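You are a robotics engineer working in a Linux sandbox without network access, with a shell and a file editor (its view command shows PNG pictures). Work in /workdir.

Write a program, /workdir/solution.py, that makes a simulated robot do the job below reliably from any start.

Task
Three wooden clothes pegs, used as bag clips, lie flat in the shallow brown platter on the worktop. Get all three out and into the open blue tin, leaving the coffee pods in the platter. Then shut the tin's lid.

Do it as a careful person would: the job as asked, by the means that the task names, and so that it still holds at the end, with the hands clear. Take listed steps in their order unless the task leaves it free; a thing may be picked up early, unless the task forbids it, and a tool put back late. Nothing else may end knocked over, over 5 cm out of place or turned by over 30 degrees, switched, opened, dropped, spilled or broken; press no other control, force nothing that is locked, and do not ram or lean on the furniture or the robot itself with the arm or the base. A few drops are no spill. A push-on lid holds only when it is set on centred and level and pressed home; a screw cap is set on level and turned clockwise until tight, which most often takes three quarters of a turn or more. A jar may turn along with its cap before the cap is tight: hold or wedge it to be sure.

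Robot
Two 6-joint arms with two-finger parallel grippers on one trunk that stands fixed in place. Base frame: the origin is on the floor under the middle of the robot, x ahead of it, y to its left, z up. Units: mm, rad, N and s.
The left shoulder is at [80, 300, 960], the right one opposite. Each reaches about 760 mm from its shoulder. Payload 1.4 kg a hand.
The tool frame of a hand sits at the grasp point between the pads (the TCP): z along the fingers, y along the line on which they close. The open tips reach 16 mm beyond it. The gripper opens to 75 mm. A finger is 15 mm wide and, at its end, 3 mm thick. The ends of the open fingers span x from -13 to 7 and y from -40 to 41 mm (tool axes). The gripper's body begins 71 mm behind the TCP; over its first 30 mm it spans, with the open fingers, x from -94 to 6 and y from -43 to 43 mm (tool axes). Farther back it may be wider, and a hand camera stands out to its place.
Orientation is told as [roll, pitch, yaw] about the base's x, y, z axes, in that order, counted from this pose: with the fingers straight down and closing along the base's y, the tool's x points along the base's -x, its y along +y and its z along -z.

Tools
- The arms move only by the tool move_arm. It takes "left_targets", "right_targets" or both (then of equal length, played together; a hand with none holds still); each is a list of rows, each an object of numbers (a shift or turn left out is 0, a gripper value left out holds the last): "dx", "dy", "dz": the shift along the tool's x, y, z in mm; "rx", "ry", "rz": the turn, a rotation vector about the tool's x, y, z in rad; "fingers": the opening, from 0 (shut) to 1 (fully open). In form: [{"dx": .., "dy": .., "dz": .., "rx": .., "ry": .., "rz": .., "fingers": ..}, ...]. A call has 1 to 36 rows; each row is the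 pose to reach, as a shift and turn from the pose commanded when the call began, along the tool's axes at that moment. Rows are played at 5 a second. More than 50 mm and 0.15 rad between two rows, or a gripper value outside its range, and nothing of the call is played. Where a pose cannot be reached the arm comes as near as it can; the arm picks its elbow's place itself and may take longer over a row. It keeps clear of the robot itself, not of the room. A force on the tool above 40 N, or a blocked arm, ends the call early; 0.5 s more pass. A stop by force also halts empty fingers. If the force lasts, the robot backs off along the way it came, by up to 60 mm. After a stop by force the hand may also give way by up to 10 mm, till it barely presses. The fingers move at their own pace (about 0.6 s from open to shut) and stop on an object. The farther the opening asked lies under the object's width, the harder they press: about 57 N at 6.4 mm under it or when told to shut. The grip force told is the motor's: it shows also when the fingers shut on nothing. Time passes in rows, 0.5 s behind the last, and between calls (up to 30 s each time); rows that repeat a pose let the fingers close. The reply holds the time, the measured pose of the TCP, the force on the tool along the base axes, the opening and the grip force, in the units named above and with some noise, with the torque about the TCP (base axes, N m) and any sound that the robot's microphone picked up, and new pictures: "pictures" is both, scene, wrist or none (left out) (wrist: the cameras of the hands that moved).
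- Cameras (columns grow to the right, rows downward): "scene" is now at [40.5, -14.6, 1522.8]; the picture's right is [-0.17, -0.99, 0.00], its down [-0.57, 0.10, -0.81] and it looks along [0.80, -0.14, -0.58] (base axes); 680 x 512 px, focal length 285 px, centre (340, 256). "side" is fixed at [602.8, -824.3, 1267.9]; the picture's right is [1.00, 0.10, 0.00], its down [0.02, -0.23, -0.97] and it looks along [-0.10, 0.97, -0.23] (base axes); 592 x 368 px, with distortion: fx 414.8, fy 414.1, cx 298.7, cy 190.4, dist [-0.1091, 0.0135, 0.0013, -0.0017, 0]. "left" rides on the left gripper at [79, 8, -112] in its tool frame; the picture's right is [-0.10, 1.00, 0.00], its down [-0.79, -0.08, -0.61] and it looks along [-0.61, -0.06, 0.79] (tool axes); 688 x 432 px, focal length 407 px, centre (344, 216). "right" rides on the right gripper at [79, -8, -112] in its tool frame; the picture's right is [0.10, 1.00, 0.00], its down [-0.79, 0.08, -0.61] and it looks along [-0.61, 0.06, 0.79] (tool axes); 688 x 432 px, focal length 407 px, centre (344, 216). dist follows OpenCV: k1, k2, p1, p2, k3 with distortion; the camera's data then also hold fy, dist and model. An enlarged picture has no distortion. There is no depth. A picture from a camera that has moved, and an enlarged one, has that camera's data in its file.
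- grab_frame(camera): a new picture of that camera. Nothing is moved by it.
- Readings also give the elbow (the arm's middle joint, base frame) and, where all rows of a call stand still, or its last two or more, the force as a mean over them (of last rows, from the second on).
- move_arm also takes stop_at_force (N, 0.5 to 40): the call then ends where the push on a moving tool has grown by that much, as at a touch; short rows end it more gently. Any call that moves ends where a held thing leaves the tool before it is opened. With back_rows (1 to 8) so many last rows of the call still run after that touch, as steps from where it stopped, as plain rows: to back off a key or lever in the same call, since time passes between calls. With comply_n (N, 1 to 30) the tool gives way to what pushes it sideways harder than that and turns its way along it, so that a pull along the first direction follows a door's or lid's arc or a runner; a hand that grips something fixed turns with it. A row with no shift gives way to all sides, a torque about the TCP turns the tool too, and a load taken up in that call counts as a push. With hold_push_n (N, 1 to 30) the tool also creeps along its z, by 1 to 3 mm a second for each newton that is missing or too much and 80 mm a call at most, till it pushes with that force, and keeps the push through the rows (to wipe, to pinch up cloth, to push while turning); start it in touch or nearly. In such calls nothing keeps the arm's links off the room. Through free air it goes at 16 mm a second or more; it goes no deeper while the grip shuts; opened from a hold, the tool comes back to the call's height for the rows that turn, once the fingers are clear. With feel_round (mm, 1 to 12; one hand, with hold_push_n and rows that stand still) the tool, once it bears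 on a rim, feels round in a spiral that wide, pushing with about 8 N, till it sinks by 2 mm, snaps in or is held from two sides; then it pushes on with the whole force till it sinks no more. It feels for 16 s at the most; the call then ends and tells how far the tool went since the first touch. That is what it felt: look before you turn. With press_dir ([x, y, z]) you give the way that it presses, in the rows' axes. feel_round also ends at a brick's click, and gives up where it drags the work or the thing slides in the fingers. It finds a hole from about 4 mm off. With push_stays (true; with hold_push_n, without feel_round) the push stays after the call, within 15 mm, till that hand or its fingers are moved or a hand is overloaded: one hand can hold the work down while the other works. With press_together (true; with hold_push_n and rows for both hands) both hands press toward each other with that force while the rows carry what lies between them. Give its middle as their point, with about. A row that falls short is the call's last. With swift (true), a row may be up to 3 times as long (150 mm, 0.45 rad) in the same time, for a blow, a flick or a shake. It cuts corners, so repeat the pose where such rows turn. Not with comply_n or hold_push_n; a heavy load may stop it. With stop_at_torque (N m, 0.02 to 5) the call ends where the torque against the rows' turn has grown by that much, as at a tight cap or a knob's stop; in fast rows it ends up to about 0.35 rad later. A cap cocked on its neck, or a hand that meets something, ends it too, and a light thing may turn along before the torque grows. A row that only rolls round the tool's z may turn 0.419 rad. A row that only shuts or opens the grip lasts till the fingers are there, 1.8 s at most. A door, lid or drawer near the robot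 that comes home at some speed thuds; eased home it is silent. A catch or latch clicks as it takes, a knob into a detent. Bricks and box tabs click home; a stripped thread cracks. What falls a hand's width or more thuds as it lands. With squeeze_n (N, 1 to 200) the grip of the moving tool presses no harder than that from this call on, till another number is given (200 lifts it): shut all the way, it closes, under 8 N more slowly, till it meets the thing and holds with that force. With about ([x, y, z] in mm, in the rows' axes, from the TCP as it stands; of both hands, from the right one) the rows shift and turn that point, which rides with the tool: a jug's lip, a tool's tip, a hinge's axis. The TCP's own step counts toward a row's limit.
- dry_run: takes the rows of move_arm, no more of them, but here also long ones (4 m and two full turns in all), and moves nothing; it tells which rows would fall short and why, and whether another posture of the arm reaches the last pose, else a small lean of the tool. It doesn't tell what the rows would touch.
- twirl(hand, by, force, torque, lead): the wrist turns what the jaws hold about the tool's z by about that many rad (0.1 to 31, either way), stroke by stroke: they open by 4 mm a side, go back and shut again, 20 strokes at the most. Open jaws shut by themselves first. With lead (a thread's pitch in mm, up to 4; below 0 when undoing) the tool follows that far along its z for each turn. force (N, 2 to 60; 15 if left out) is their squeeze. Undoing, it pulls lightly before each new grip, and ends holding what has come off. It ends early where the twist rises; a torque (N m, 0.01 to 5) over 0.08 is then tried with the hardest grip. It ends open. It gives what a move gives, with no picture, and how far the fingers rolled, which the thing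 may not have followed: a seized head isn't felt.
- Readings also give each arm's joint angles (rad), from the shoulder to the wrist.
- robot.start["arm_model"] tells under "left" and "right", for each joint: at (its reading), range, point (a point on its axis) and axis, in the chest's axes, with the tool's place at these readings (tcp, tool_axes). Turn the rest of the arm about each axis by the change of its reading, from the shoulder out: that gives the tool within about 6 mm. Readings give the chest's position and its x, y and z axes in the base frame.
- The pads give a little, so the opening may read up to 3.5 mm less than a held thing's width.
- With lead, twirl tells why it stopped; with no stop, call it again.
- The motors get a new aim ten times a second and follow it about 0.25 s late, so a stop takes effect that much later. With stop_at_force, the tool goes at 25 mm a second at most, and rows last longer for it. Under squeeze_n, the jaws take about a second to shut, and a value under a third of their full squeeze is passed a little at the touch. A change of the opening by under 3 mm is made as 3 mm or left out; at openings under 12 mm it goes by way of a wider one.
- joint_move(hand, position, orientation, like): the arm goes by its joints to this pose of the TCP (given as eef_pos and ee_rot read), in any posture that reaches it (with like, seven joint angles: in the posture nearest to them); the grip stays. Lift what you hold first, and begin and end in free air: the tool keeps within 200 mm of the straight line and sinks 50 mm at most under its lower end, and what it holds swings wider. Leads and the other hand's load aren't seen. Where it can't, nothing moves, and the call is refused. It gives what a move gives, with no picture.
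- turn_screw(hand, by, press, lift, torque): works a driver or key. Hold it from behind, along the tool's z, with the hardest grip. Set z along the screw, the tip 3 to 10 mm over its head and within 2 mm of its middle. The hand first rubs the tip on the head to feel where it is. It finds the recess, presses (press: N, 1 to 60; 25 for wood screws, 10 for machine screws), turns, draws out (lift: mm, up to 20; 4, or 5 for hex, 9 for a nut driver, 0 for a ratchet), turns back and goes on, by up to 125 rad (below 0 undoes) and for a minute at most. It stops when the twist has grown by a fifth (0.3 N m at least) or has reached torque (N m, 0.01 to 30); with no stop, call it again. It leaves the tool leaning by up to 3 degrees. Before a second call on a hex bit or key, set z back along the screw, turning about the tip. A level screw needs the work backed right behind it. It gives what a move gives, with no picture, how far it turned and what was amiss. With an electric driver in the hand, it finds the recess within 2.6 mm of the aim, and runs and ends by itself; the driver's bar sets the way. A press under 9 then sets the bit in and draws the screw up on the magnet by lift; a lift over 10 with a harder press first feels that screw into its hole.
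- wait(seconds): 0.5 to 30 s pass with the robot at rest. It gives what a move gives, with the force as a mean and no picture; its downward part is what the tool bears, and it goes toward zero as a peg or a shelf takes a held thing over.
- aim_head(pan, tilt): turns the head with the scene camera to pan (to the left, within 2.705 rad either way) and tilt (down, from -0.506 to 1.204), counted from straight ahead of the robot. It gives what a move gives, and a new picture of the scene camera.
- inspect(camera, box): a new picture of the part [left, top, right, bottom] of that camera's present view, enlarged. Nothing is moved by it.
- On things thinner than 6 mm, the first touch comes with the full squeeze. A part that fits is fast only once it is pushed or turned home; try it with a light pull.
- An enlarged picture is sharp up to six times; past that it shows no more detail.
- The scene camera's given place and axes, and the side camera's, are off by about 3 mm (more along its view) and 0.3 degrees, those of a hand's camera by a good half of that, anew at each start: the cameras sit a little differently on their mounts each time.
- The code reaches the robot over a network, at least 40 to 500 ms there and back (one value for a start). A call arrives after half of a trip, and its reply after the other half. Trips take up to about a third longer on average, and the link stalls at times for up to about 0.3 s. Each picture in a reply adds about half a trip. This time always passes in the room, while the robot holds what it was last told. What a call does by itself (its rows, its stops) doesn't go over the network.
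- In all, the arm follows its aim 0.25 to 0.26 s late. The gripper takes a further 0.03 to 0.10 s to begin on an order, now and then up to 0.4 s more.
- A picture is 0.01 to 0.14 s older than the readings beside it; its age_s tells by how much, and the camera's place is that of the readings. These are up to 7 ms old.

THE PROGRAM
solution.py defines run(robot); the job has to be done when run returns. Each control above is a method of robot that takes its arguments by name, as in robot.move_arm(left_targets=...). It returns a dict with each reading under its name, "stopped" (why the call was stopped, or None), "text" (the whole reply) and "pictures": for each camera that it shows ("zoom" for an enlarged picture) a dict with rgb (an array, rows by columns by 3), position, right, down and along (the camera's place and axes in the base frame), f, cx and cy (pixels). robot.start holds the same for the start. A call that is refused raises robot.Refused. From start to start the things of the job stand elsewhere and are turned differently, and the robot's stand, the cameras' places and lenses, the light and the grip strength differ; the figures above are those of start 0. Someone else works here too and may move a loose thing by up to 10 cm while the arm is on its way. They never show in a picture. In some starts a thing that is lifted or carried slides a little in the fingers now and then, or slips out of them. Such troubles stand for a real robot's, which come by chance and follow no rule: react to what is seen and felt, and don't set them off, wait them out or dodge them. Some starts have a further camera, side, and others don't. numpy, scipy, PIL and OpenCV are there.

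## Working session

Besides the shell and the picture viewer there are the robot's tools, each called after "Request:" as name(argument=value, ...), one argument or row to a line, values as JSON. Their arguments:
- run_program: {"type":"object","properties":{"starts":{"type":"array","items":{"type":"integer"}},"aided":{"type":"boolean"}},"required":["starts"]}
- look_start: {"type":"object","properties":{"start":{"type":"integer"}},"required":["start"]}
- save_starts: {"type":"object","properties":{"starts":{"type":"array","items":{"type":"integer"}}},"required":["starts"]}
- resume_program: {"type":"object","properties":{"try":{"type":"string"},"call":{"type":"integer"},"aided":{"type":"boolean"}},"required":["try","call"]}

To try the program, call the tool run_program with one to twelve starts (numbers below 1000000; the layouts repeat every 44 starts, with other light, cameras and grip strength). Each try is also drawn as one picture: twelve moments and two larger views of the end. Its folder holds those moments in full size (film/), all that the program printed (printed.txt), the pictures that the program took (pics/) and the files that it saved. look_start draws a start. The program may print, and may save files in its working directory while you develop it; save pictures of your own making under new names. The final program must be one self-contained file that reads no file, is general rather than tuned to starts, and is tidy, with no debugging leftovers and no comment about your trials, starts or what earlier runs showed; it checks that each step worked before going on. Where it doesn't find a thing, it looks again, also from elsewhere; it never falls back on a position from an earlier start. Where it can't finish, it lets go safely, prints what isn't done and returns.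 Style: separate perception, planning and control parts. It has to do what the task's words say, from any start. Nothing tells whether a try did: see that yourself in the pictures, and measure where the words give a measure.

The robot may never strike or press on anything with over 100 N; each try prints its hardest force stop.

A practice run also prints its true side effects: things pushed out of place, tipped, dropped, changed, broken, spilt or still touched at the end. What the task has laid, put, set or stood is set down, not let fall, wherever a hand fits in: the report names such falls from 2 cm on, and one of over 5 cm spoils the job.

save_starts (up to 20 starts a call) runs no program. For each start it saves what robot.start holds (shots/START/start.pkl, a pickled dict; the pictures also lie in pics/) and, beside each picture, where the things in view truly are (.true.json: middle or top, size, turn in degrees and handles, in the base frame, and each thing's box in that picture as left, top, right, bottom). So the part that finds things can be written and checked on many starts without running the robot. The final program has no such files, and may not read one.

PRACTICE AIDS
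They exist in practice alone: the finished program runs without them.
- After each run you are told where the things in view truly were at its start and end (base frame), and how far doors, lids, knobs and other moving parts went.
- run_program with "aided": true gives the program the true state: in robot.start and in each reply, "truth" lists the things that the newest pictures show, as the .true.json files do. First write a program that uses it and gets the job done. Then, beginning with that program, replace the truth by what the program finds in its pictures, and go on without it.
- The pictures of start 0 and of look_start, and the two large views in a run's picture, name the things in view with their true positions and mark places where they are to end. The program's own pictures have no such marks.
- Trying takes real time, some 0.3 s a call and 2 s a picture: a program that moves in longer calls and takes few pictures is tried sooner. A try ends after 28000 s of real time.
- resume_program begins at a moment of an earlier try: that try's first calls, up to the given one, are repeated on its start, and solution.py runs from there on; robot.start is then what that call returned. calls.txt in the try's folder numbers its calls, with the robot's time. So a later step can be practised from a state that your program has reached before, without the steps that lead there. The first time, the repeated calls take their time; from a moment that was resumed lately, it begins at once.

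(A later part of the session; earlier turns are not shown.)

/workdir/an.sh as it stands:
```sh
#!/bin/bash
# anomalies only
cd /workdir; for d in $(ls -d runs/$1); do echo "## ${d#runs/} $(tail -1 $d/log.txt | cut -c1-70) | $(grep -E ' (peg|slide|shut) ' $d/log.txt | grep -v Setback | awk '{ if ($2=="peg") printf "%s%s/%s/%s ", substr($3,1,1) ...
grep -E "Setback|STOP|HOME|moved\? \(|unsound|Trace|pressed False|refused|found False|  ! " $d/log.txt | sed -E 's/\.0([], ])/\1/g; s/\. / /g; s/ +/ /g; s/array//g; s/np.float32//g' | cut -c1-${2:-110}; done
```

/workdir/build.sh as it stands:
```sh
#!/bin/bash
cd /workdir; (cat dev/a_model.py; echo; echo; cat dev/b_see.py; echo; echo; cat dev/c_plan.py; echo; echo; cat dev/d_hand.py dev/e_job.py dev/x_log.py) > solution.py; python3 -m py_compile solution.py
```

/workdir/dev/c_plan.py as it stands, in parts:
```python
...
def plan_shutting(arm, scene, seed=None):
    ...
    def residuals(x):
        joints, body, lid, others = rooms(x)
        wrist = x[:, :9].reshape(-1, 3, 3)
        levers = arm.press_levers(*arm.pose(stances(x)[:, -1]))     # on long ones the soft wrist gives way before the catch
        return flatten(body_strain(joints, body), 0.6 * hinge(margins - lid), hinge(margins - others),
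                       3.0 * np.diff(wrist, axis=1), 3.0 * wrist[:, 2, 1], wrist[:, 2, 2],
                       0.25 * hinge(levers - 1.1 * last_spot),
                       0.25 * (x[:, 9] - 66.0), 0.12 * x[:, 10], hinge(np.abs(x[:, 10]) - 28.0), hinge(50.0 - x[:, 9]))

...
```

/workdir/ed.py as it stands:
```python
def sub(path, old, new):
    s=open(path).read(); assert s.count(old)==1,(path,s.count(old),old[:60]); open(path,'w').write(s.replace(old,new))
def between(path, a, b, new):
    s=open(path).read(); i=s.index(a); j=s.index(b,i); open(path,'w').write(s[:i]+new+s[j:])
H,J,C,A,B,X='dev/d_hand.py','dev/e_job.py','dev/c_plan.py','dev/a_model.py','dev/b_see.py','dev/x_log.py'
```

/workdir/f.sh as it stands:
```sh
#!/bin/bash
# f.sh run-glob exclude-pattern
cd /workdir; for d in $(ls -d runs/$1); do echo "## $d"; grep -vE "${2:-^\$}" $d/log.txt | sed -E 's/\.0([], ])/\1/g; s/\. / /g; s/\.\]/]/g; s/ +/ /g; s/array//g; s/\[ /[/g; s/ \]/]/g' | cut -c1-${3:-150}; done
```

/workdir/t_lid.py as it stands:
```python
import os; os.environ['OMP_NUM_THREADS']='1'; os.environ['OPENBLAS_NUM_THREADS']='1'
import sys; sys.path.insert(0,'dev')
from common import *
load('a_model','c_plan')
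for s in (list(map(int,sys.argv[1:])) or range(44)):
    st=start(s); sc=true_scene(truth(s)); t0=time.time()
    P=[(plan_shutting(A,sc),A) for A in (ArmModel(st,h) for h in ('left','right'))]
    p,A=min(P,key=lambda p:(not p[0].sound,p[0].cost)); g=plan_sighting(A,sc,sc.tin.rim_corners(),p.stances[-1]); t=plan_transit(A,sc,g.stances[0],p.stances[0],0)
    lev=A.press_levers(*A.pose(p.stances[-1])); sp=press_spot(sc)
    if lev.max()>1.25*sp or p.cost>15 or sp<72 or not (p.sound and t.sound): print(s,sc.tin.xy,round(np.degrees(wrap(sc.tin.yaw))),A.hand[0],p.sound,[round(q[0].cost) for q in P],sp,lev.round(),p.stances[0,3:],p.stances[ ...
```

```bash
cd /workdir && python3 - <<'E'
from ed import *
sub(C,"3.0 * wrist[:, 2, 1], wrist[:, 2, 2],","wrist[:, 2] * (5.0, 3.0, 1.0),")
E
sed -i 's/if lev.max()>1.25\*sp or p.cost>15 or sp<72 or not/if lev.max()>1.25*sp or not/' t_lid.py; python3 t_lid.py; ./build.sh
```

```text
0 [545. -63.] 0 r True [232, 63] 72.0 [89. 90. 17.] [0.87 0.4  2.04] [0.44 0.24 1.74] True True
4 [425.  73.] -43 r True [49, 32] 64.0 [85. 81. 23.] [0.9 0.8 0.6] [0.6  0.34 0.59] True True
8 [591.  23.] 161 l True [165, 194] 72.0 [121.  99.  37.] [1.2 0.4 1.2] [0.96 0.55 1.16] True True
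13 [629.  82.] -43 l True [307, 585] 69.0 [114. 106.  36.] [ 1.1  -0.14  1.9 ] [0.87 0.51 1.26] True True
22 [575.  40.] -162 l True [124, 227] 72.0 [107. 108.  35.] [1.2 0.4 1.2] [0.83 0.52 1.17] True True
27 [ 587. -156.] -36 r True [6107, 154] 59.0 [ 87. 100.  18.] [ 1.23  0.98 -0.08] [0.77 0.64 0.  ] True True
36 [ 598. -141.] 124 r True [1135, 79] 72.0 [ 95. 104.  18.] [ 1.2 -0.8 -0. ] [ 0.89 -0.73 -0.01] True True
```

Request:
run_program(
  starts=[119,120,121,122,123,124,125,126,128,129,130,131],
)

```text
start 119: the program ran to its end; ended at 478 s after 475 calls; force stops 0; side effects: none; picture: runs/029_start119/film.png
truly, at the start (base frame, mm): clothes peg middle [605.0, 95.0, 891.0], turned 0.0 degrees; soda tin middle [416.0, 133.0, 937.0], turned -93.0 degrees; clothes peg middle [602.0, 55.0, 891.0], turned 0.0 degrees; clothes peg middle [634.0, 2.0, 891.0], turned 8.0 degrees; soda tin lid middle [477.0, 129.0, 1040.0], turned to 105.0 degrees (shut 0.0, open 105.0); coffee maker switch middle [646.0, 460.0, 898.0], turned to -10.0 degrees (shut -10.0, open 10.0); cutlery drawer middle [600.0, 62.0, 728.0], slid to 0.0 (shut 0.0, open 368.0); sink left door middle [425.0, -278.0, 494.0], turned to 0.0 degrees (shut 0.0, open 105.0); coffee pod middle [671.0, 100.0, 897.0], turned 0.0 degrees; platter middle [660.0, 70.0, 899.0], turned 0.0 degrees; baking cupboard door middle [425.0, 412.0, 494.0], turned to 0.0 degrees (shut 0.0, open 105.0)
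truly, at the end (base frame, mm): clothes peg middle [413.0, 132.0, 898.0], turned -161.0 degrees; soda tin middle [417.0, 132.0, 937.0], turned -94.0 degrees; clothes peg middle [427.0, 129.0, 889.0], turned 87.0 degrees; clothes peg middle [444.0, 122.0, 890.0], turned 81.0 degrees; soda tin lid middle [415.0, 132.0, 1000.0], turned to -0.0 degrees (shut 0.0, open 105.0); coffee maker switch middle [646.0, 460.0, 898.0], turned to -10.0 degrees (shut -10.0, open 10.0)
truly, parts that move: soda tin lid turns from 0 (shut) to 105 (open) degrees: 105 at the start, -0 to 105 on the way, -0 at the end; coffee maker switch turns from -10 (shut) to 10 (open) degrees: -10 at the start, -10 to -10 on the way, -10 at the end; cutlery drawer slides from 0 (shut) to 368 (open) mm: 0 at the start, 0 to 0 on the way, 0 at the end; sink left door turns from 0 (shut) to 105 (open) degrees: 0 at the start, 0 to 0 on the way, 0 at the end; baking cupboard door turns from 0 (shut) to 105 (open) degrees: 0 at the start, 0 to 0 on the way, 0 at the end; pod machine lid turns from 0 (shut) to 100 (open) degrees: -0 at the start, -0 to -0 on the way, -0 at the end; pod coffee machine cup key slides from 0 (shut) to 3 (open) mm: -0 at the start, -0 to -0 on the way, -0 at the end; kettle lid turns from 0 (shut) to 82 (open) degrees: -0 at the start, -0 to -0 on the way, -0 at the end

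start 120: the program ran to its end; ended at 313 s after 331 calls; force stops 0; side effects: none; picture: runs/029_start120/film.png
truly, at the start (base frame, mm): clothes peg middle [605.0, 95.0, 891.0], turned 0.0 degrees; soda tin middle [438.0, 172.0, 937.0], turned -75.0 degrees; clothes peg middle [602.0, 55.0, 891.0], turned 0.0 degrees; clothes peg middle [634.0, 2.0, 891.0], turned 8.0 degrees; soda tin lid middle [497.0, 188.0, 1040.0], turned to 105.0 degrees (shut 0.0, open 105.0); coffee maker switch middle [646.0, 460.0, 898.0], turned to -10.0 degrees (shut -10.0, open 10.0); sink left door middle [425.0, -278.0, 494.0], turned to 0.0 degrees (shut 0.0, open 105.0); cutlery drawer middle [600.0, 62.0, 728.0], slid to 0.0 (shut 0.0, open 368.0); coffee pod middle [671.0, 100.0, 897.0], turned 0.0 degrees; platter middle [660.0, 70.0, 899.0], turned 0.0 degrees; baking cupboard door middle [425.0, 412.0, 494.0], turned to 0.0 degrees (shut 0.0, open 105.0)
truly, at the end (base frame, mm): clothes peg middle [473.0, 171.0, 889.0], turned -76.0 degrees; soda tin middle [439.0, 170.0, 937.0], turned -76.0 degrees; clothes peg middle [437.0, 171.0, 890.0], turned -72.0 degrees; clothes peg middle [450.0, 180.0, 889.0], turned -72.0 degrees; soda tin lid middle [437.0, 170.0, 1000.0], turned to -0.0 degrees (shut 0.0, open 105.0); coffee maker switch middle [646.0, 460.0, 898.0], turned to -10.0 degrees (shut -10.0, open 10.0)
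truly, parts that move: soda tin lid turns from 0 (shut) to 105 (open) degrees: 105 at the start, -0 to 105 on the way, -0 at the end; coffee maker switch turns from -10 (shut) to 10 (open) degrees: -10 at the start, -10 to -10 on the way, -10 at the end; sink left door turns from 0 (shut) to 105 (open) degrees: 0 at the start, 0 to 0 on the way, 0 at the end; cutlery drawer slides from 0 (shut) to 368 (open) mm: 0 at the start, 0 to 0 on the way, 0 at the end; baking cupboard door turns from 0 (shut) to 105 (open) degrees: 0 at the start, 0 to 0 on the way, 0 at the end; pod machine lid turns from 0 (shut) to 100 (open) degrees: -0 at the start, -0 to -0 on the way, -0 at the end; kettle lid turns from 0 (shut) to 82 (open) degrees: -0 at the start, -0 to -0 on the way, -0 at the end; pod coffee machine cup key slides from 0 (shut) to 3 (open) mm: -0 at the start, -0 to -0 on the way, -0 at the end

start 121: the program ran to its end; ended at 407 s after 409 calls; force stops 0; side effects: none; picture: runs/029_start121/film.png
truly, at the start (base frame, mm): clothes peg middle [555.0, 45.0, 891.0], turned 0.0 degrees; soda tin middle [396.0, 164.0, 937.0], turned 7.0 degrees; clothes peg middle [552.0, 5.0, 891.0], turned 0.0 degrees; clothes peg middle [584.0, -48.0, 891.0], turned 8.0 degrees; soda tin lid middle [388.0, 224.0, 1040.0], turned to 105.0 degrees (shut 0.0, open 105.0); sink left door middle [375.0, -328.0, 494.0], turned to 0.0 degrees (shut 0.0, open 105.0); baking cupboard door middle [375.0, 362.0, 494.0], turned to 0.0 degrees (shut 0.0, open 105.0); coffee pod middle [621.0, 50.0, 897.0], turned 0.0 degrees; coffee jug middle [651.0, 462.0, 1010.0], turned 150.0 degrees; cutlery drawer middle [550.0, 12.0, 728.0], slid to 0.0 (shut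 0.0, open 368.0); platter middle [610.0, 20.0, 899.0], turned 0.0 degrees; wooden board middle [710.0, -215.0, 887.0], turned -3.0 degrees; coffee pod middle [667.0, 50.0, 897.0], turned 0.0 degrees
truly, at the end (base frame, mm): clothes peg middle [393.0, 147.0, 890.0], turned 7.0 degrees; soda tin middle [396.0, 164.0, 937.0], turned 7.0 degrees; clothes peg middle [398.0, 174.0, 899.0], turned -4.0 degrees; clothes peg middle [395.0, 172.0, 889.0], turned 11.0 degrees; soda tin lid middle [396.0, 163.0, 1000.0], turned to -0.0 degrees (shut 0.0, open 105.0); coffee maker switch middle [596.0, 410.0, 898.0], turned to -10.0 degrees (shut -10.0, open 10.0); coffee jug middle [651.0, 462.0, 1010.0], turned 150.0 degrees
truly, parts that move: soda tin lid turns from 0 (shut) to 105 (open) degrees: 105 at the start, -0 to 105 on the way, -0 at the end; sink left door turns from 0 (shut) to 105 (open) degrees: 0 at the start, 0 to 0 on the way, 0 at the end; baking cupboard door turns from 0 (shut) to 105 (open) degrees: 0 at the start, 0 to 0 on the way, 0 at the end; cutlery drawer slides from 0 (shut) to 368 (open) mm: 0 at the start, 0 to 0 on the way, 0 at the end; coffee maker switch turns from -10 (shut) to 10 (open) degrees: -10 at the start, -10 to -10 on the way, -10 at the end; pod machine lid turns from 0 (shut) to 100 (open) degrees: -0 at the start, -0 to -0 on the way, -0 at the end; kettle lid turns from 0 (shut) to 82 (open) degrees: -0 at the start, -0 to -0 on the way, -0 at the end; pod coffee machine cup key slides from 0 (shut) to 3 (open) mm: -0 at the start, -0 to -0 on the way, -0 at the end

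start 122: the program ran to its end; ended at 1276 s after 997 calls; force stops 0; side effects: pod was pushed out of place; pod was pushed out of place; pod was pushed out of place; picture: runs/029_start122/film.png
truly, at the start (base frame, mm): clothes peg middle [555.0, -55.0, 891.0], turned 0.0 degrees; soda tin middle [393.0, 146.0, 937.0], turned -93.0 degrees; clothes peg middle [552.0, -95.0, 891.0], turned 0.0 degrees; clothes peg middle [584.0, -148.0, 891.0], turned 8.0 degrees; soda tin lid middle [454.0, 143.0, 1040.0], turned to 105.0 degrees (shut 0.0, open 105.0); cutlery drawer middle [550.0, -88.0, 728.0], slid to 0.0 (shut 0.0, open 368.0); platter middle [610.0, -80.0, 899.0], turned 0.0 degrees; coffee jug middle [651.0, 362.0, 1010.0], turned 150.0 degrees; coffee pod middle [650.0, -100.0, 897.0], turned 0.0 degrees; coffee pad middle [650.0, 500.0, 899.0], turned 0.0 degrees; baking cupboard door middle [375.0, 262.0, 494.0], turned to 0.0 degrees (shut 0.0, open 105.0); coffee pod middle [621.0, -50.0, 897.0], turned 0.0 degrees; wooden board middle [710.0, -315.0, 887.0], turned -3.0 degrees; sink left door middle [375.0, -428.0, 494.0], turned to 0.0 degrees (shut 0.0, open 105.0); coffee pod middle [667.0, -50.0, 897.0], turned 0.0 degrees; glass dish middle [750.0, -315.0, 925.0], turned 0.0 degrees
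truly, at the end (base frame, mm): clothes peg middle [431.0, 0.0, 885.0], turned -71.0 degrees; soda tin middle [392.0, 144.0, 937.0], turned -92.0 degrees; clothes peg middle [397.0, 141.0, 889.0], turned 77.0 degrees; clothes peg middle [537.0, -81.0, 891.0], turned -49.0 degrees; soda tin lid middle [452.0, 142.0, 1040.0], turned to 104.6 degrees (shut 0.0, open 105.0); coffee jug middle [651.0, 362.0, 1010.0], turned 150.0 degrees; coffee pad middle [650.0, 500.0, 899.0], turned 0.0 degrees
truly, parts that move: soda tin lid turns from 0 (shut) to 105 (open) degrees: 105 at the start, 104.6 to 105 on the way, 104.6 at the end; cutlery drawer slides from 0 (shut) to 368 (open) mm: 0 at the start, 0 to 0 on the way, 0 at the end; baking cupboard door turns from 0 (shut) to 105 (open) degrees: 0 at the start, 0 to 0 on the way, 0 at the end; sink left door turns from 0 (shut) to 105 (open) degrees: 0 at the start, 0 to 0 on the way, 0 at the end; coffee maker switch turns from -10 (shut) to 10 (open) degrees: -10 at the start, -10 to -10 on the way, -10 at the end; pod machine lid turns from 0 (shut) to 100 (open) degrees: -0 at the start, -0 to -0 on the way, -0 at the end; kettle lid turns from 0 (shut) to 82 (open) degrees: -0 at the start, -0 to -0 on the way, -0 at the end; pod coffee machine cup key slides from 0 (shut) to 3 (open) mm: -0 at the start, -0 to -0 on the way, -0 at the end

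start 123: the program ran to its end; ended at 303 s after 298 calls; force stops 1, the hardest at 40 N; side effects: none; picture: runs/029_start123/film.png
truly, at the start (base frame, mm): clothes peg middle [605.0, -5.0, 891.0], turned 0.0 degrees; soda tin middle [435.0, 154.0, 937.0], turned -90.0 degrees; clothes peg middle [602.0, -45.0, 891.0], turned 0.0 degrees; clothes peg middle [634.0, -98.0, 891.0], turned 8.0 degrees; soda tin lid middle [496.0, 153.0, 1040.0], turned to 105.0 degrees (shut 0.0, open 105.0); coffee maker switch middle [646.0, 360.0, 898.0], turned to -10.0 degrees (shut -10.0, open 10.0); baking cupboard door middle [425.0, 312.0, 494.0], turned to 0.0 degrees (shut 0.0, open 105.0); sink left door middle [425.0, -378.0, 494.0], turned to 0.0 degrees (shut 0.0, open 105.0); cutlery drawer middle [600.0, -38.0, 728.0], slid to 0.0 (shut 0.0, open 368.0); coffee jug middle [701.0, 412.0, 1010.0], turned 150.0 degrees; platter middle [660.0, -30.0, 899.0], turned 0.0 degrees
truly, at the end (base frame, mm): clothes peg middle [432.0, 134.0, 899.0], turned 111.0 degrees; soda tin middle [415.0, 124.0, 937.0], turned -66.0 degrees; clothes peg middle [432.0, 124.0, 889.0], turned 102.0 degrees; clothes peg middle [398.0, 109.0, 890.0], turned 123.0 degrees; soda tin lid middle [414.0, 124.0, 1000.0], turned to -0.0 degrees (shut 0.0, open 105.0); coffee maker switch middle [646.0, 360.0, 898.0], turned to -10.0 degrees (shut -10.0, open 10.0)
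truly, parts that move: soda tin lid turns from 0 (shut) to 105 (open) degrees: 105 at the start, -0 to 105 on the way, -0 at the end; coffee maker switch turns from -10 (shut) to 10 (open) degrees: -10 at the start, -10 to -10 on the way, -10 at the end; baking cupboard door turns from 0 (shut) to 105 (open) degrees: 0 at the start, 0 to 0 on the way, 0 at the end; sink left door turns from 0 (shut) to 105 (open) degrees: 0 at the start, 0 to 0 on the way, 0 at the end; cutlery drawer slides from 0 (shut) to 368 (open) mm: 0 at the start, 0 to 0 on the way, 0 at the end; pod machine lid turns from 0 (shut) to 100 (open) degrees: -0 at the start, -0 to -0 on the way, -0 at the end; kettle lid turns from 0 (shut) to 82 (open) degrees: -0 at the start, -0 to -0 on the way, -0 at the end; pod coffee machine cup key slides from 0 (shut) to 3 (open) mm: -0 at the start, -0 to -0 on the way, -0 at the end

start 124: the program ran to its end; ended at 419 s after 313 calls; force stops 0; side effects: none; picture: runs/029_start124/film.png
truly, at the start (base frame, mm): clothes peg middle [707.0, -290.0, 891.0], turned -45.0 degrees; soda tin middle [598.0, -141.0, 937.0], turned 34.0 degrees; clothes peg middle [677.0, -316.0, 891.0], turned -45.0 degrees; clothes peg middle [662.0, -376.0, 891.0], turned -37.0 degrees; soda tin lid middle [565.0, -91.0, 1040.0], turned to 105.0 degrees (shut 0.0, open 105.0); cutlery drawer middle [681.0, -310.0, 728.0], slid to 0.0 (shut 0.0, open 368.0); sink left door middle [316.0, -426.0, 494.0], turned to 0.0 degrees (shut 0.0, open 105.0); platter middle [728.0, -346.0, 899.0], turned -45.0 degrees; wooden board middle [633.0, -583.0, 887.0], turned -48.0 degrees; coffee pod middle [742.0, -389.0, 897.0], turned -45.0 degrees
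truly, at the end (base frame, mm): clothes peg middle [590.0, -120.0, 890.0], turned 38.0 degrees; soda tin middle [598.0, -141.0, 937.0], turned 33.0 degrees; clothes peg middle [598.0, -150.0, 889.0], turned 24.0 degrees; clothes peg middle [599.0, -131.0, 890.0], turned 32.0 degrees; soda tin lid middle [599.0, -143.0, 1000.0], turned to -0.0 degrees (shut 0.0, open 105.0); wooden board middle [633.0, -583.0, 887.0], turned -48.0 degrees
truly, parts that move: soda tin lid turns from 0 (shut) to 105 (open) degrees: 105 at the start, -0 to 105 on the way, -0 at the end; cutlery drawer slides from 0 (shut) to 368 (open) mm: 0 at the start, 0 to 0 on the way, 0 at the end; sink left door turns from 0 (shut) to 105 (open) degrees: 0 at the start, 0 to 0 on the way, 0 at the end; pod machine lid turns from 0 (shut) to 100 (open) degrees: -0 at the start, -0 to -0 on the way, -0 at the end; coffee maker switch turns from -10 (shut) to 10 (open) degrees: -10 at the start, -10 to -10 on the way, -10 at the end; kettle lid turns from 0 (shut) to 82 (open) degrees: -0 at the start, -0 to -0 on the way, -0 at the end

start 125: the program ran to its end; ended at 382 s after 308 calls; force stops 0; side effects: none; picture: runs/029_start125/film.png
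truly, at the start (base frame, mm): clothes peg middle [605.0, -5.0, 891.0], turned 0.0 degrees; soda tin middle [483.0, 206.0, 937.0], turned -66.0 degrees; clothes peg middle [602.0, -45.0, 891.0], turned 0.0 degrees; clothes peg middle [634.0, -98.0, 891.0], turned 8.0 degrees; soda tin lid middle [539.0, 230.0, 1040.0], turned to 105.0 degrees (shut 0.0, open 105.0); coffee maker switch middle [646.0, 360.0, 898.0], turned to -10.0 degrees (shut -10.0, open 10.0); baking cupboard door middle [425.0, 312.0, 494.0], turned to 0.0 degrees (shut 0.0, open 105.0); sink left door middle [425.0, -378.0, 494.0], turned to 0.0 degrees (shut 0.0, open 105.0); cutlery drawer middle [600.0, -38.0, 728.0], slid to 0.0 (shut 0.0, open 368.0); coffee jug middle [701.0, 412.0, 1010.0], turned 150.0 degrees; platter middle [660.0, -30.0, 899.0], turned 0.0 degrees
truly, at the end (base frame, mm): clothes peg middle [458.0, 192.0, 890.0], turned -65.0 degrees; soda tin middle [485.0, 205.0, 937.0], turned -67.0 degrees; clothes peg middle [501.0, 221.0, 889.0], turned -66.0 degrees; clothes peg middle [472.0, 199.0, 889.0], turned -69.0 degrees; soda tin lid middle [483.0, 204.0, 1000.0], turned to -0.0 degrees (shut 0.0, open 105.0); coffee maker switch middle [646.0, 360.0, 898.0], turned to -10.0 degrees (shut -10.0, open 10.0)
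truly, parts that move: soda tin lid turns from 0 (shut) to 105 (open) degrees: 105 at the start, -0 to 105 on the way, -0 at the end; coffee maker switch turns from -10 (shut) to 10 (open) degrees: -10 at the start, -10 to -10 on the way, -10 at the end; baking cupboard door turns from 0 (shut) to 105 (open) degrees: 0 at the start, 0 to 0 on the way, 0 at the end; sink left door turns from 0 (shut) to 105 (open) degrees: 0 at the start, 0 to 0 on the way, 0 at the end; cutlery drawer slides from 0 (shut) to 368 (open) mm: 0 at the start, 0 to 0 on the way, 0 at the end; pod machine lid turns from 0 (shut) to 100 (open) degrees: -0 at the start, -0 to -0 on the way, -0 at the end; pod coffee machine cup key slides from 0 (shut) to 3 (open) mm: -0 at the start, -0 to -0 on the way, -0 at the end; kettle lid turns from 0 (shut) to 82 (open) degrees: -0 at the start, -0 to -0 on the way, -0 at the end

start 126: the program ran to its end; ended at 361 s after 279 calls; force stops 0; side effects: none; picture: runs/029_start126/film.png
truly, at the start (base frame, mm): clothes peg middle [605.0, -55.0, 891.0], turned 0.0 degrees; soda tin middle [490.0, 163.0, 937.0], turned -51.0 degrees; clothes peg middle [602.0, -95.0, 891.0], turned 0.0 degrees; clothes peg middle [634.0, -148.0, 891.0], turned 8.0 degrees; soda tin lid middle [538.0, 201.0, 1040.0], turned to 105.0 degrees (shut 0.0, open 105.0); cutlery drawer middle [600.0, -88.0, 728.0], slid to 0.0 (shut 0.0, open 368.0); baking cupboard door middle [425.0, 262.0, 494.0], turned to 0.0 degrees (shut 0.0, open 105.0); platter middle [660.0, -80.0, 899.0], turned 0.0 degrees; coffee jug middle [701.0, 362.0, 1010.0], turned 150.0 degrees; sink left door middle [425.0, -428.0, 494.0], turned to 0.0 degrees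 (shut 0.0, open 105.0); coffee pod middle [700.0, -100.0, 897.0], turned 0.0 degrees; coffee pod middle [671.0, -50.0, 897.0], turned 0.0 degrees; coffee pad middle [700.0, 500.0, 899.0], turned 0.0 degrees
truly, at the end (base frame, mm): clothes peg middle [488.0, 171.0, 889.0], turned -51.0 degrees; soda tin middle [490.0, 163.0, 937.0], turned -51.0 degrees; clothes peg middle [495.0, 170.0, 899.0], turned 113.0 degrees; clothes peg middle [513.0, 175.0, 889.0], turned 133.0 degrees; soda tin lid middle [489.0, 162.0, 1000.0], turned to -0.0 degrees (shut 0.0, open 105.0); coffee maker switch middle [646.0, 310.0, 898.0], turned to -10.0 degrees (shut -10.0, open 10.0)
truly, parts that move: soda tin lid turns from 0 (shut) to 105 (open) degrees: 105 at the start, -0 to 105 on the way, -0 at the end; cutlery drawer slides from 0 (shut) to 368 (open) mm: 0 at the start, 0 to 0 on the way, 0 at the end; baking cupboard door turns from 0 (shut) to 105 (open) degrees: 0 at the start, 0 to 0 on the way, 0 at the end; sink left door turns from 0 (shut) to 105 (open) degrees: 0 at the start, 0 to 0 on the way, 0 at the end; coffee maker switch turns from -10 (shut) to 10 (open) degrees: -10 at the start, -10 to -10 on the way, -10 at the end; pod machine lid turns from 0 (shut) to 100 (open) degrees: -0 at the start, -0 to -0 on the way, -0 at the end; pod coffee machine cup key slides from 0 (shut) to 3 (open) mm: -0 at the start, -0 to -0 on the way, -0 at the end; kettle lid turns from 0 (shut) to 82 (open) degrees: -0 at the start, -0 to -0 on the way, -0 at the end

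start 128: the program ran to its end; ended at 396 s after 350 calls; force stops 0; side effects: none; picture: runs/029_start128/film.png
truly, at the start (base frame, mm): clothes peg middle [605.0, -5.0, 891.0], turned 0.0 degrees; soda tin middle [461.0, 197.0, 937.0], turned 72.0 degrees; clothes peg middle [602.0, -45.0, 891.0], turned 0.0 degrees; clothes peg middle [634.0, -98.0, 891.0], turned 8.0 degrees; soda tin lid middle [403.0, 215.0, 1040.0], turned to 105.0 degrees (shut 0.0, open 105.0); sink left door middle [425.0, -378.0, 494.0], turned to 0.0 degrees (shut 0.0, open 105.0); baking cupboard door middle [425.0, 312.0, 494.0], turned to 0.0 degrees (shut 0.0, open 105.0); cutlery drawer middle [600.0, -38.0, 728.0], slid to 0.0 (shut 0.0, open 368.0); coffee jug middle [701.0, 412.0, 1010.0], turned 150.0 degrees; coffee pad middle [700.0, 550.0, 899.0], turned 0.0 degrees; platter middle [660.0, -30.0, 899.0], turned 0.0 degrees
truly, at the end (base frame, mm): clothes peg middle [448.0, 205.0, 889.0], turned -104.0 degrees; soda tin middle [461.0, 195.0, 937.0], turned 73.0 degrees; clothes peg middle [487.0, 180.0, 890.0], turned 75.0 degrees; clothes peg middle [466.0, 185.0, 890.0], turned 55.0 degrees; soda tin lid middle [462.0, 195.0, 1000.0], turned to -0.0 degrees (shut 0.0, open 105.0); coffee maker switch middle [646.0, 360.0, 898.0], turned to -10.0 degrees (shut -10.0, open 10.0)
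truly, parts that move: soda tin lid turns from 0 (shut) to 105 (open) degrees: 105 at the start, -0 to 105 on the way, -0 at the end; sink left door turns from 0 (shut) to 105 (open) degrees: 0 at the start, 0 to 0 on the way, 0 at the end; baking cupboard door turns from 0 (shut) to 105 (open) degrees: 0 at the start, 0 to 0 on the way, 0 at the end; cutlery drawer slides from 0 (shut) to 368 (open) mm: 0 at the start, 0 to 0 on the way, 0 at the end; coffee maker switch turns from -10 (shut) to 10 (open) degrees: -10 at the start, -10 to -10 on the way, -10 at the end; pod machine lid turns from 0 (shut) to 100 (open) degrees: -0 at the start, -0 to -0 on the way, -0 at the end; pod coffee machine cup key slides from 0 (shut) to 3 (open) mm: -0 at the start, -0 to -0 on the way, -0 at the end; kettle lid turns from 0 (shut) to 82 (open) degrees: -0 at the start, -0 to -0 on the way, -0 at the end

start 129: the program ran to its end; ended at 355 s after 326 calls; force stops 0; side effects: none; picture: runs/029_start129/film.png
truly, at the start (base frame, mm): clothes peg middle [605.0, 95.0, 891.0], turned 0.0 degrees; soda tin middle [439.0, 181.0, 937.0], turned -98.0 degrees; clothes peg middle [602.0, 55.0, 891.0], turned 0.0 degrees; clothes peg middle [634.0, 2.0, 891.0], turned 8.0 degrees; soda tin lid middle [499.0, 173.0, 1040.0], turned to 105.0 degrees (shut 0.0, open 105.0); coffee maker switch middle [646.0, 460.0, 898.0], turned to -10.0 degrees (shut -10.0, open 10.0); sink left door middle [425.0, -278.0, 494.0], turned to 0.0 degrees (shut 0.0, open 105.0); cutlery drawer middle [600.0, 62.0, 728.0], slid to 0.0 (shut 0.0, open 368.0); coffee pod middle [671.0, 100.0, 897.0], turned 0.0 degrees; platter middle [660.0, 70.0, 899.0], turned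 0.0 degrees; baking cupboard door middle [425.0, 412.0, 494.0], turned to 0.0 degrees (shut 0.0, open 105.0)
truly, at the end (base frame, mm): clothes peg middle [448.0, 182.0, 890.0], turned 68.0 degrees; soda tin middle [439.0, 181.0, 937.0], turned -99.0 degrees; clothes peg middle [461.0, 170.0, 899.0], turned 78.0 degrees; clothes peg middle [462.0, 170.0, 889.0], turned 68.0 degrees; soda tin lid middle [438.0, 182.0, 1000.0], turned to -0.0 degrees (shut 0.0, open 105.0); coffee maker switch middle [646.0, 460.0, 898.0], turned to -10.0 degrees (shut -10.0, open 10.0)
truly, parts that move: soda tin lid turns from 0 (shut) to 105 (open) degrees: 105 at the start, -0 to 105 on the way, -0 at the end; coffee maker switch turns from -10 (shut) to 10 (open) degrees: -10 at the start, -10 to -10 on the way, -10 at the end; sink left door turns from 0 (shut) to 105 (open) degrees: 0 at the start, 0 to 0 on the way, 0 at the end; cutlery drawer slides from 0 (shut) to 368 (open) mm: 0 at the start, 0 to 0 on the way, 0 at the end; baking cupboard door turns from 0 (shut) to 105 (open) degrees: 0 at the start, 0 to 0 on the way, 0 at the end; pod machine lid turns from 0 (shut) to 100 (open) degrees: -0 at the start, -0 to -0 on the way, -0 at the end; kettle lid turns from 0 (shut) to 82 (open) degrees: -0 at the start, -0 to -0 on the way, -0 at the end; pod coffee machine cup key slides from 0 (shut) to 3 (open) mm: -0 at the start, -0 to -0 on the way, -0 at the end

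start 130: the program ran to its end; ended at 400 s after 312 calls; force stops 0; side effects: none; picture: runs/029_start130/film.png
truly, at the start (base frame, mm): clothes peg middle [605.0, 45.0, 891.0], turned 0.0 degrees; soda tin middle [475.0, 225.0, 937.0], turned -179.0 degrees; clothes peg middle [602.0, 5.0, 891.0], turned 0.0 degrees; clothes peg middle [634.0, -48.0, 891.0], turned 8.0 degrees; soda tin lid middle [476.0, 164.0, 1040.0], turned to 105.0 degrees (shut 0.0, open 105.0); coffee maker switch middle [646.0, 410.0, 898.0], turned to -10.0 degrees (shut -10.0, open 10.0); sink left door middle [425.0, -328.0, 494.0], turned to 0.0 degrees (shut 0.0, open 105.0); baking cupboard door middle [425.0, 362.0, 494.0], turned to 0.0 degrees (shut 0.0, open 105.0); cutlery drawer middle [600.0, 12.0, 728.0], slid to 0.0 (shut 0.0, open 368.0); coffee pod middle [671.0, 50.0, 897.0], turned 0.0 degrees
truly, at the end (base frame, mm): clothes peg middle [474.0, 259.0, 890.0], turned 1.0 degrees; soda tin middle [475.0, 225.0, 937.0], turned -179.0 degrees; clothes peg middle [469.0, 241.0, 889.0], turned 0.0 degrees; clothes peg middle [471.0, 221.0, 889.0], turned -4.0 degrees; soda tin lid middle [475.0, 227.0, 1000.0], turned to -0.0 degrees (shut 0.0, open 105.0); coffee maker switch middle [646.0, 410.0, 898.0], turned to -10.0 degrees (shut -10.0, open 10.0)
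truly, parts that move: soda tin lid turns from 0 (shut) to 105 (open) degrees: 105 at the start, -0 to 105 on the way, -0 at the end; coffee maker switch turns from -10 (shut) to 10 (open) degrees: -10 at the start, -10 to -10 on the way, -10 at the end; sink left door turns from 0 (shut) to 105 (open) degrees: 0 at the start, 0 to 0 on the way, 0 at the end; baking cupboard door turns from 0 (shut) to 105 (open) degrees: 0 at the start, 0 to 0 on the way, 0 at the end; cutlery drawer slides from 0 (shut) to 368 (open) mm: 0 at the start, 0 to 0 on the way, 0 at the end; pod machine lid turns from 0 (shut) to 100 (open) degrees: -0 at the start, -0 to -0 on the way, -0 at the end; kettle lid turns from 0 (shut) to 82 (open) degrees: -0 at the start, -0 to -0 on the way, -0 at the end; pod coffee machine cup key slides from 0 (shut) to 3 (open) mm: -0 at the start, -0 to -0 on the way, -0 at the end

start 131: the program ran to its end; ended at 395 s after 406 calls; force stops 0; side effects: none; picture: runs/029_start131/film.png
truly, at the start (base frame, mm): clothes peg middle [605.0, 45.0, 891.0], turned 0.0 degrees; soda tin middle [426.0, 251.0, 937.0], turned -44.0 degrees; clothes peg middle [602.0, 5.0, 891.0], turned 0.0 degrees; clothes peg middle [634.0, -48.0, 891.0], turned 8.0 degrees; soda tin lid middle [468.0, 295.0, 1040.0], turned to 105.0 degrees (shut 0.0, open 105.0); coffee maker switch middle [646.0, 410.0, 898.0], turned to -10.0 degrees (shut -10.0, open 10.0); sink left door middle [425.0, -328.0, 494.0], turned to 0.0 degrees (shut 0.0, open 105.0); baking cupboard door middle [425.0, 362.0, 494.0], turned to 0.0 degrees (shut 0.0, open 105.0); coffee jug middle [701.0, 462.0, 1010.0], turned 150.0 degrees
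truly, at the end (base frame, mm): clothes peg middle [444.0, 278.0, 889.0], turned -45.0 degrees; soda tin middle [426.0, 251.0, 937.0], turned -43.0 degrees; clothes peg middle [415.0, 251.0, 890.0], turned -52.0 degrees; clothes peg middle [433.0, 259.0, 890.0], turned -37.0 degrees; soda tin lid middle [425.0, 250.0, 1000.0], turned to -0.0 degrees (shut 0.0, open 105.0); coffee maker switch middle [646.0, 410.0, 898.0], turned to -10.0 degrees (shut -10.0, open 10.0)
truly, parts that move: soda tin lid turns from 0 (shut) to 105 (open) degrees: 105 at the start, -0 to 105 on the way, -0 at the end; coffee maker switch turns from -10 (shut) to 10 (open) degrees: -10 at the start, -10 to -10 on the way, -10 at the end; sink left door turns from 0 (shut) to 105 (open) degrees: 0 at the start, 0 to 0 on the way, 0 at the end; baking cupboard door turns from 0 (shut) to 105 (open) degrees: 0 at the start, 0 to 0 on the way, 0 at the end; pod machine lid turns from 0 (shut) to 100 (open) degrees: -0 at the start, -0 to -0 on the way, -0 at the end; cutlery drawer slides from 0 (shut) to 368 (open) mm: 0 at the start, 0 to 0 on the way, 0 at the end; pod coffee machine cup key slides from 0 (shut) to 3 (open) mm: -0 at the start, -0 to -0 on the way, -0 at the end; kettle lid turns from 0 (shut) to 82 (open) degrees: -0 at the start, -0 to -0 on the way, -0 at the end
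```

```bash
cd /workdir && ./an.sh '029_*' | awk '/^##/{n=0} n++<9' | cut -c1-150; grep -hE "pressed" runs/029*/log.txt | sed -E 's/\.0([], ])/\1/g; s/\. / /g; s/ +/ /g' | cut -d' ' -f3-; ./f.sh 029_start122 'tracked|viewpoint|release|deep|opened' 120 | head -60
```

```text
## 029_start119 The pegs are in the tin and its lid is shut. | l6/74/31 l13/83/34 l292/61/31 l304/205/40 Ll45 
305 Setback: the fingers did not get the peg
## 029_start120 The pegs are in the tin and its lid is shut. | l6/59/30 l0/83/36 l5/79/36 Ll25 
## 029_start121 The pegs are in the tin and its lid is shut. | l6/52/29 l1/61/29 l0/67/28 l0/67/28 Ll3 
57 Setback: the fingers did not get the peg
## 029_start122 Not done: the tin is not back in its place; 2 peg(s) still lie outside | l1/88/35 l0/207/67 l0/207/67 l34/194/61 l0/230/71 l26/195/60 
111 HOME tin [434.3 153.8]
128 moved? (([-19.5, 3.5]), -3, 74) [392, 0, 836]
128 Setback: the tin has been moved
154 moved? (([ 1.6, 15.4]), 3, 74) [357, 63, 598]
154 Setback: the tin has been moved
162 moved? (([ -1.6, -15.5]), 0, 74) [1079, 431, 2990]
162 Setback: the tin has been moved
216 moved? (([-32.6, 1 ]), -7, 73) [385, 0, 2570]
## 029_start123 The pegs are in the tin and its lid is shut. | l1/86/35 l0/96/37 r18/242/73 Ll41 
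293 STOP 288 stopped in row 3 (left hand): the force on the tool passed its limit at 40 N (the readings are fr
296 moved? (([-13.5, -27.2]), 24, 0) [2038, 0, 6300]
296 HOME tin [428 127.6]
296 Setback: the tin has been moved
## 029_start124 The pegs are in the tin and its lid is shut. | r4/267/42 r18/230/41 r2/263/40 Lr76 
## 029_start125 The pegs are in the tin and its lid is shut. | l1/63/31 l0/77/35 l156/61/31 Ll24 
## 029_start126 The pegs are in the tin and its lid is shut. | l1/59/31 l6/58/30 r1/391/101 r0/392/105 Ll10 
151 Setback: the fingers did not get the peg
## 029_start128 The pegs are in the tin and its lid is shut. | l2/94/32 l1/103/33 l110/68/30 r4/405/115 Ll11 
60 Setback: the fingers did not get the peg
## 029_start129 The pegs are in the tin and its lid is shut. | l6/74/34 l14/99/39 l19/133/40 Ll49 
## 029_start130 The pegs are in the tin and its lid is shut. | l13/54/29 l0/71/33 l0/72/32 Ll5 
## 029_start131 The pegs are in the tin and its lid is shut. | l0/65/32 l9/57/30 l0/67/33 l17/55/29 l49/74/30 Ll6 
53 Setback: the fingers did not get the peg
257 Setback: the peg is not where it was
True [-3 1.3 1.4] wrist [0.13, -0.07, -1.73] [29 59 5.] 6 [[42 -2 3 15 0 -0 -6 5 -1.]]
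True [-2.9 -1 3.3] wrist [0.33, -0.61, 1.21] [40 77 5.] 1 [[ 7 2 1 4 -0 -0 -3 1 -0.]]
True [-0.6 -1.9 -0.4] wrist [0.21, -0.14, -0.58] [ 9 48 10.] 1 [[ 7 4 -0 6 0 -0 -3 1 -0.]]
True [-0.2 0.2 3 ] wrist [0.34, -0.33, 1.18] [68 23 8.] 6 [[42 -5 2 16 1 -1 -3 6 0.]]
True [-0.1 -1.2 9.9] wrist [0.85, -0.64, -0.11] [101 97 20.] 4 [[28 4 2 4 0 -0 -5 4 -1.]]
True [-3.7 -0.2 3 ] wrist [0.4, -0.59, 1.2] [59 74 8.] 6 [[42 -4 3 12 1 -1 -6 6 -2.]]
True [ 0.9 -1.4 4.5] wrist [0.34, -0.22, -1.08] [43 79 17.] 3 [[21 -3 1 4 0 -0 -4 3 -0.]]
True [-1 0.2 6.2] wrist [0.3, 0.17, -0.67] [43 4 3.] 5 [[35 -4 0 8 0 -1 -4 5 0.]]
True [-2.9 -0 3.5] wrist [0.38, -0.39, 0.59] [48 48 4.] 2 [[14 1 2 7 -0 -0 -3 2 0.]]
True [-1 2.6 4.6] wrist [0.26, 0.3, 0.58] [ 8 75 16.] 5 [[35 -4 0 9 1 1 -6 5 2.]]
True [-3.4 -1.8 2.7] wrist [0.21, -0.23, -1.13] [ 9 79 12.] 2 [[14 3 1 9 -0 -1 -3 2 -0.]]
## runs/029_start122
7 found True [0.76, 0.75, 0.72]
7 scene [394.4 148] -3 105 [610.5 -74.5] [[584, -143], [553, -91], [555, -51]] 3 stowed 0
7 peg left [552.7 -90.7 891] -19 1 88 35
31 sight platter [3 12 -12] [4.7 1.5 -1.4] 0.42 [3068, 3067]
31 confirm 0.65 [1.4 -0.1 0] 0.52
31 refit [1.4 -0.1 0] 1 True 1 [-19 0 0.8 -0 28.3 0.8]
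49 touch True [-0.1 0.8 -0.7]
52 grip 11.5
67 sight tin [0 4 -4] [2.3 4.1 -2.5] 0.84 [36673, 36677]
111 HOME tin [434.3 153.8]
111 found True [0.77, 0.7]
111 scene [434.3 153.8] -4 74 [610.6 -74.5] [[585, -143], [562, -43]] 3 stowed 1
111 peg left [561.9 -43 891] -19 0 207 67
122 moved? None [226]
125 moved? None [363, 202, 201]
127 moved? None [241]
128 moved? (([-19.5, 3.5]), -3, 74) [392, 0, 836]
128 Setback: the tin has been moved
135 found True [0.77, 0.71]
135 scene [434.2 153.8] -4 74 [610.5 -74.6] [[584, -143], [568, -51]] 3 stowed 1
135 peg left [567.9 -50.9 891] 19 0 207 67
145 moved? None [393, 409, 110]
147 moved? None [389, 223, 365]
149 moved? None [382, 278, 390]
150 moved? None [224]
152 moved? None [370, 19, 453]
154 moved? (([1.6, 15.4]), 3, 74) [357, 63, 598]
154 Setback: the tin has been moved
157 moved? None [1001, 274, 1066]
159 moved? None [1132, 251, 1292]
161 moved? None [1084, 232, 1191]
162 moved? (([-1.6, -15.5]), 0, 74) [1079, 431, 2990]
162 Setback: the tin has been moved
167 found True [0.77, 0.7]
167 scene [434.5 153.5] -4 73 [610.7 -74.4] [[583, -143], [561, -43]] 3 stowed 1
167 peg left [583 -143.3 891] -21 34 194 61
178 moved? None [412, 424, 68]
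179 moved? None [406, 262, 179]
181 moved? None [398, 252, 348]
183 moved? None [395, 256, 350]
184 moved? None [221]
186 moved? None [396, 30, 659]
190 sight platter [-1 15 -9] [5.5 2.9 -3.1] 0.3 [2212, 2215]
190 confirm 0.35 [0.4 0.3 0] 0.51
190 refit [0.4 0.3 0] 1 True 67 [-21.3 -0.2 0.9 -0.1 34.3 0.9]
206 touch True [0 1.5 3.8]
209 grip 11.5
216 moved? (([-32.6, 1]), -7, 73) [385, 0, 2570]
216 HOME tin [401.7 154.8]
216 Setback: the tin has been moved
221 moved? (([33.8, 6]), 3, 73) [1031, 141, 1517]
221 HOME tin [435.5 160.8]
221 Setback: the tin has been moved
224 moved? None [258]
228 moved? None [205]
228 sight tin [18 19 -5] [1.9 -3.5 -5.8] 0.49 [35105, 35103]
228 Setback: the tin is not where it was
232 moved? None [217]
232 sight tin [18 19 -6] [1.7 -3.5 -5] 0.49 [35191, 35199]
```

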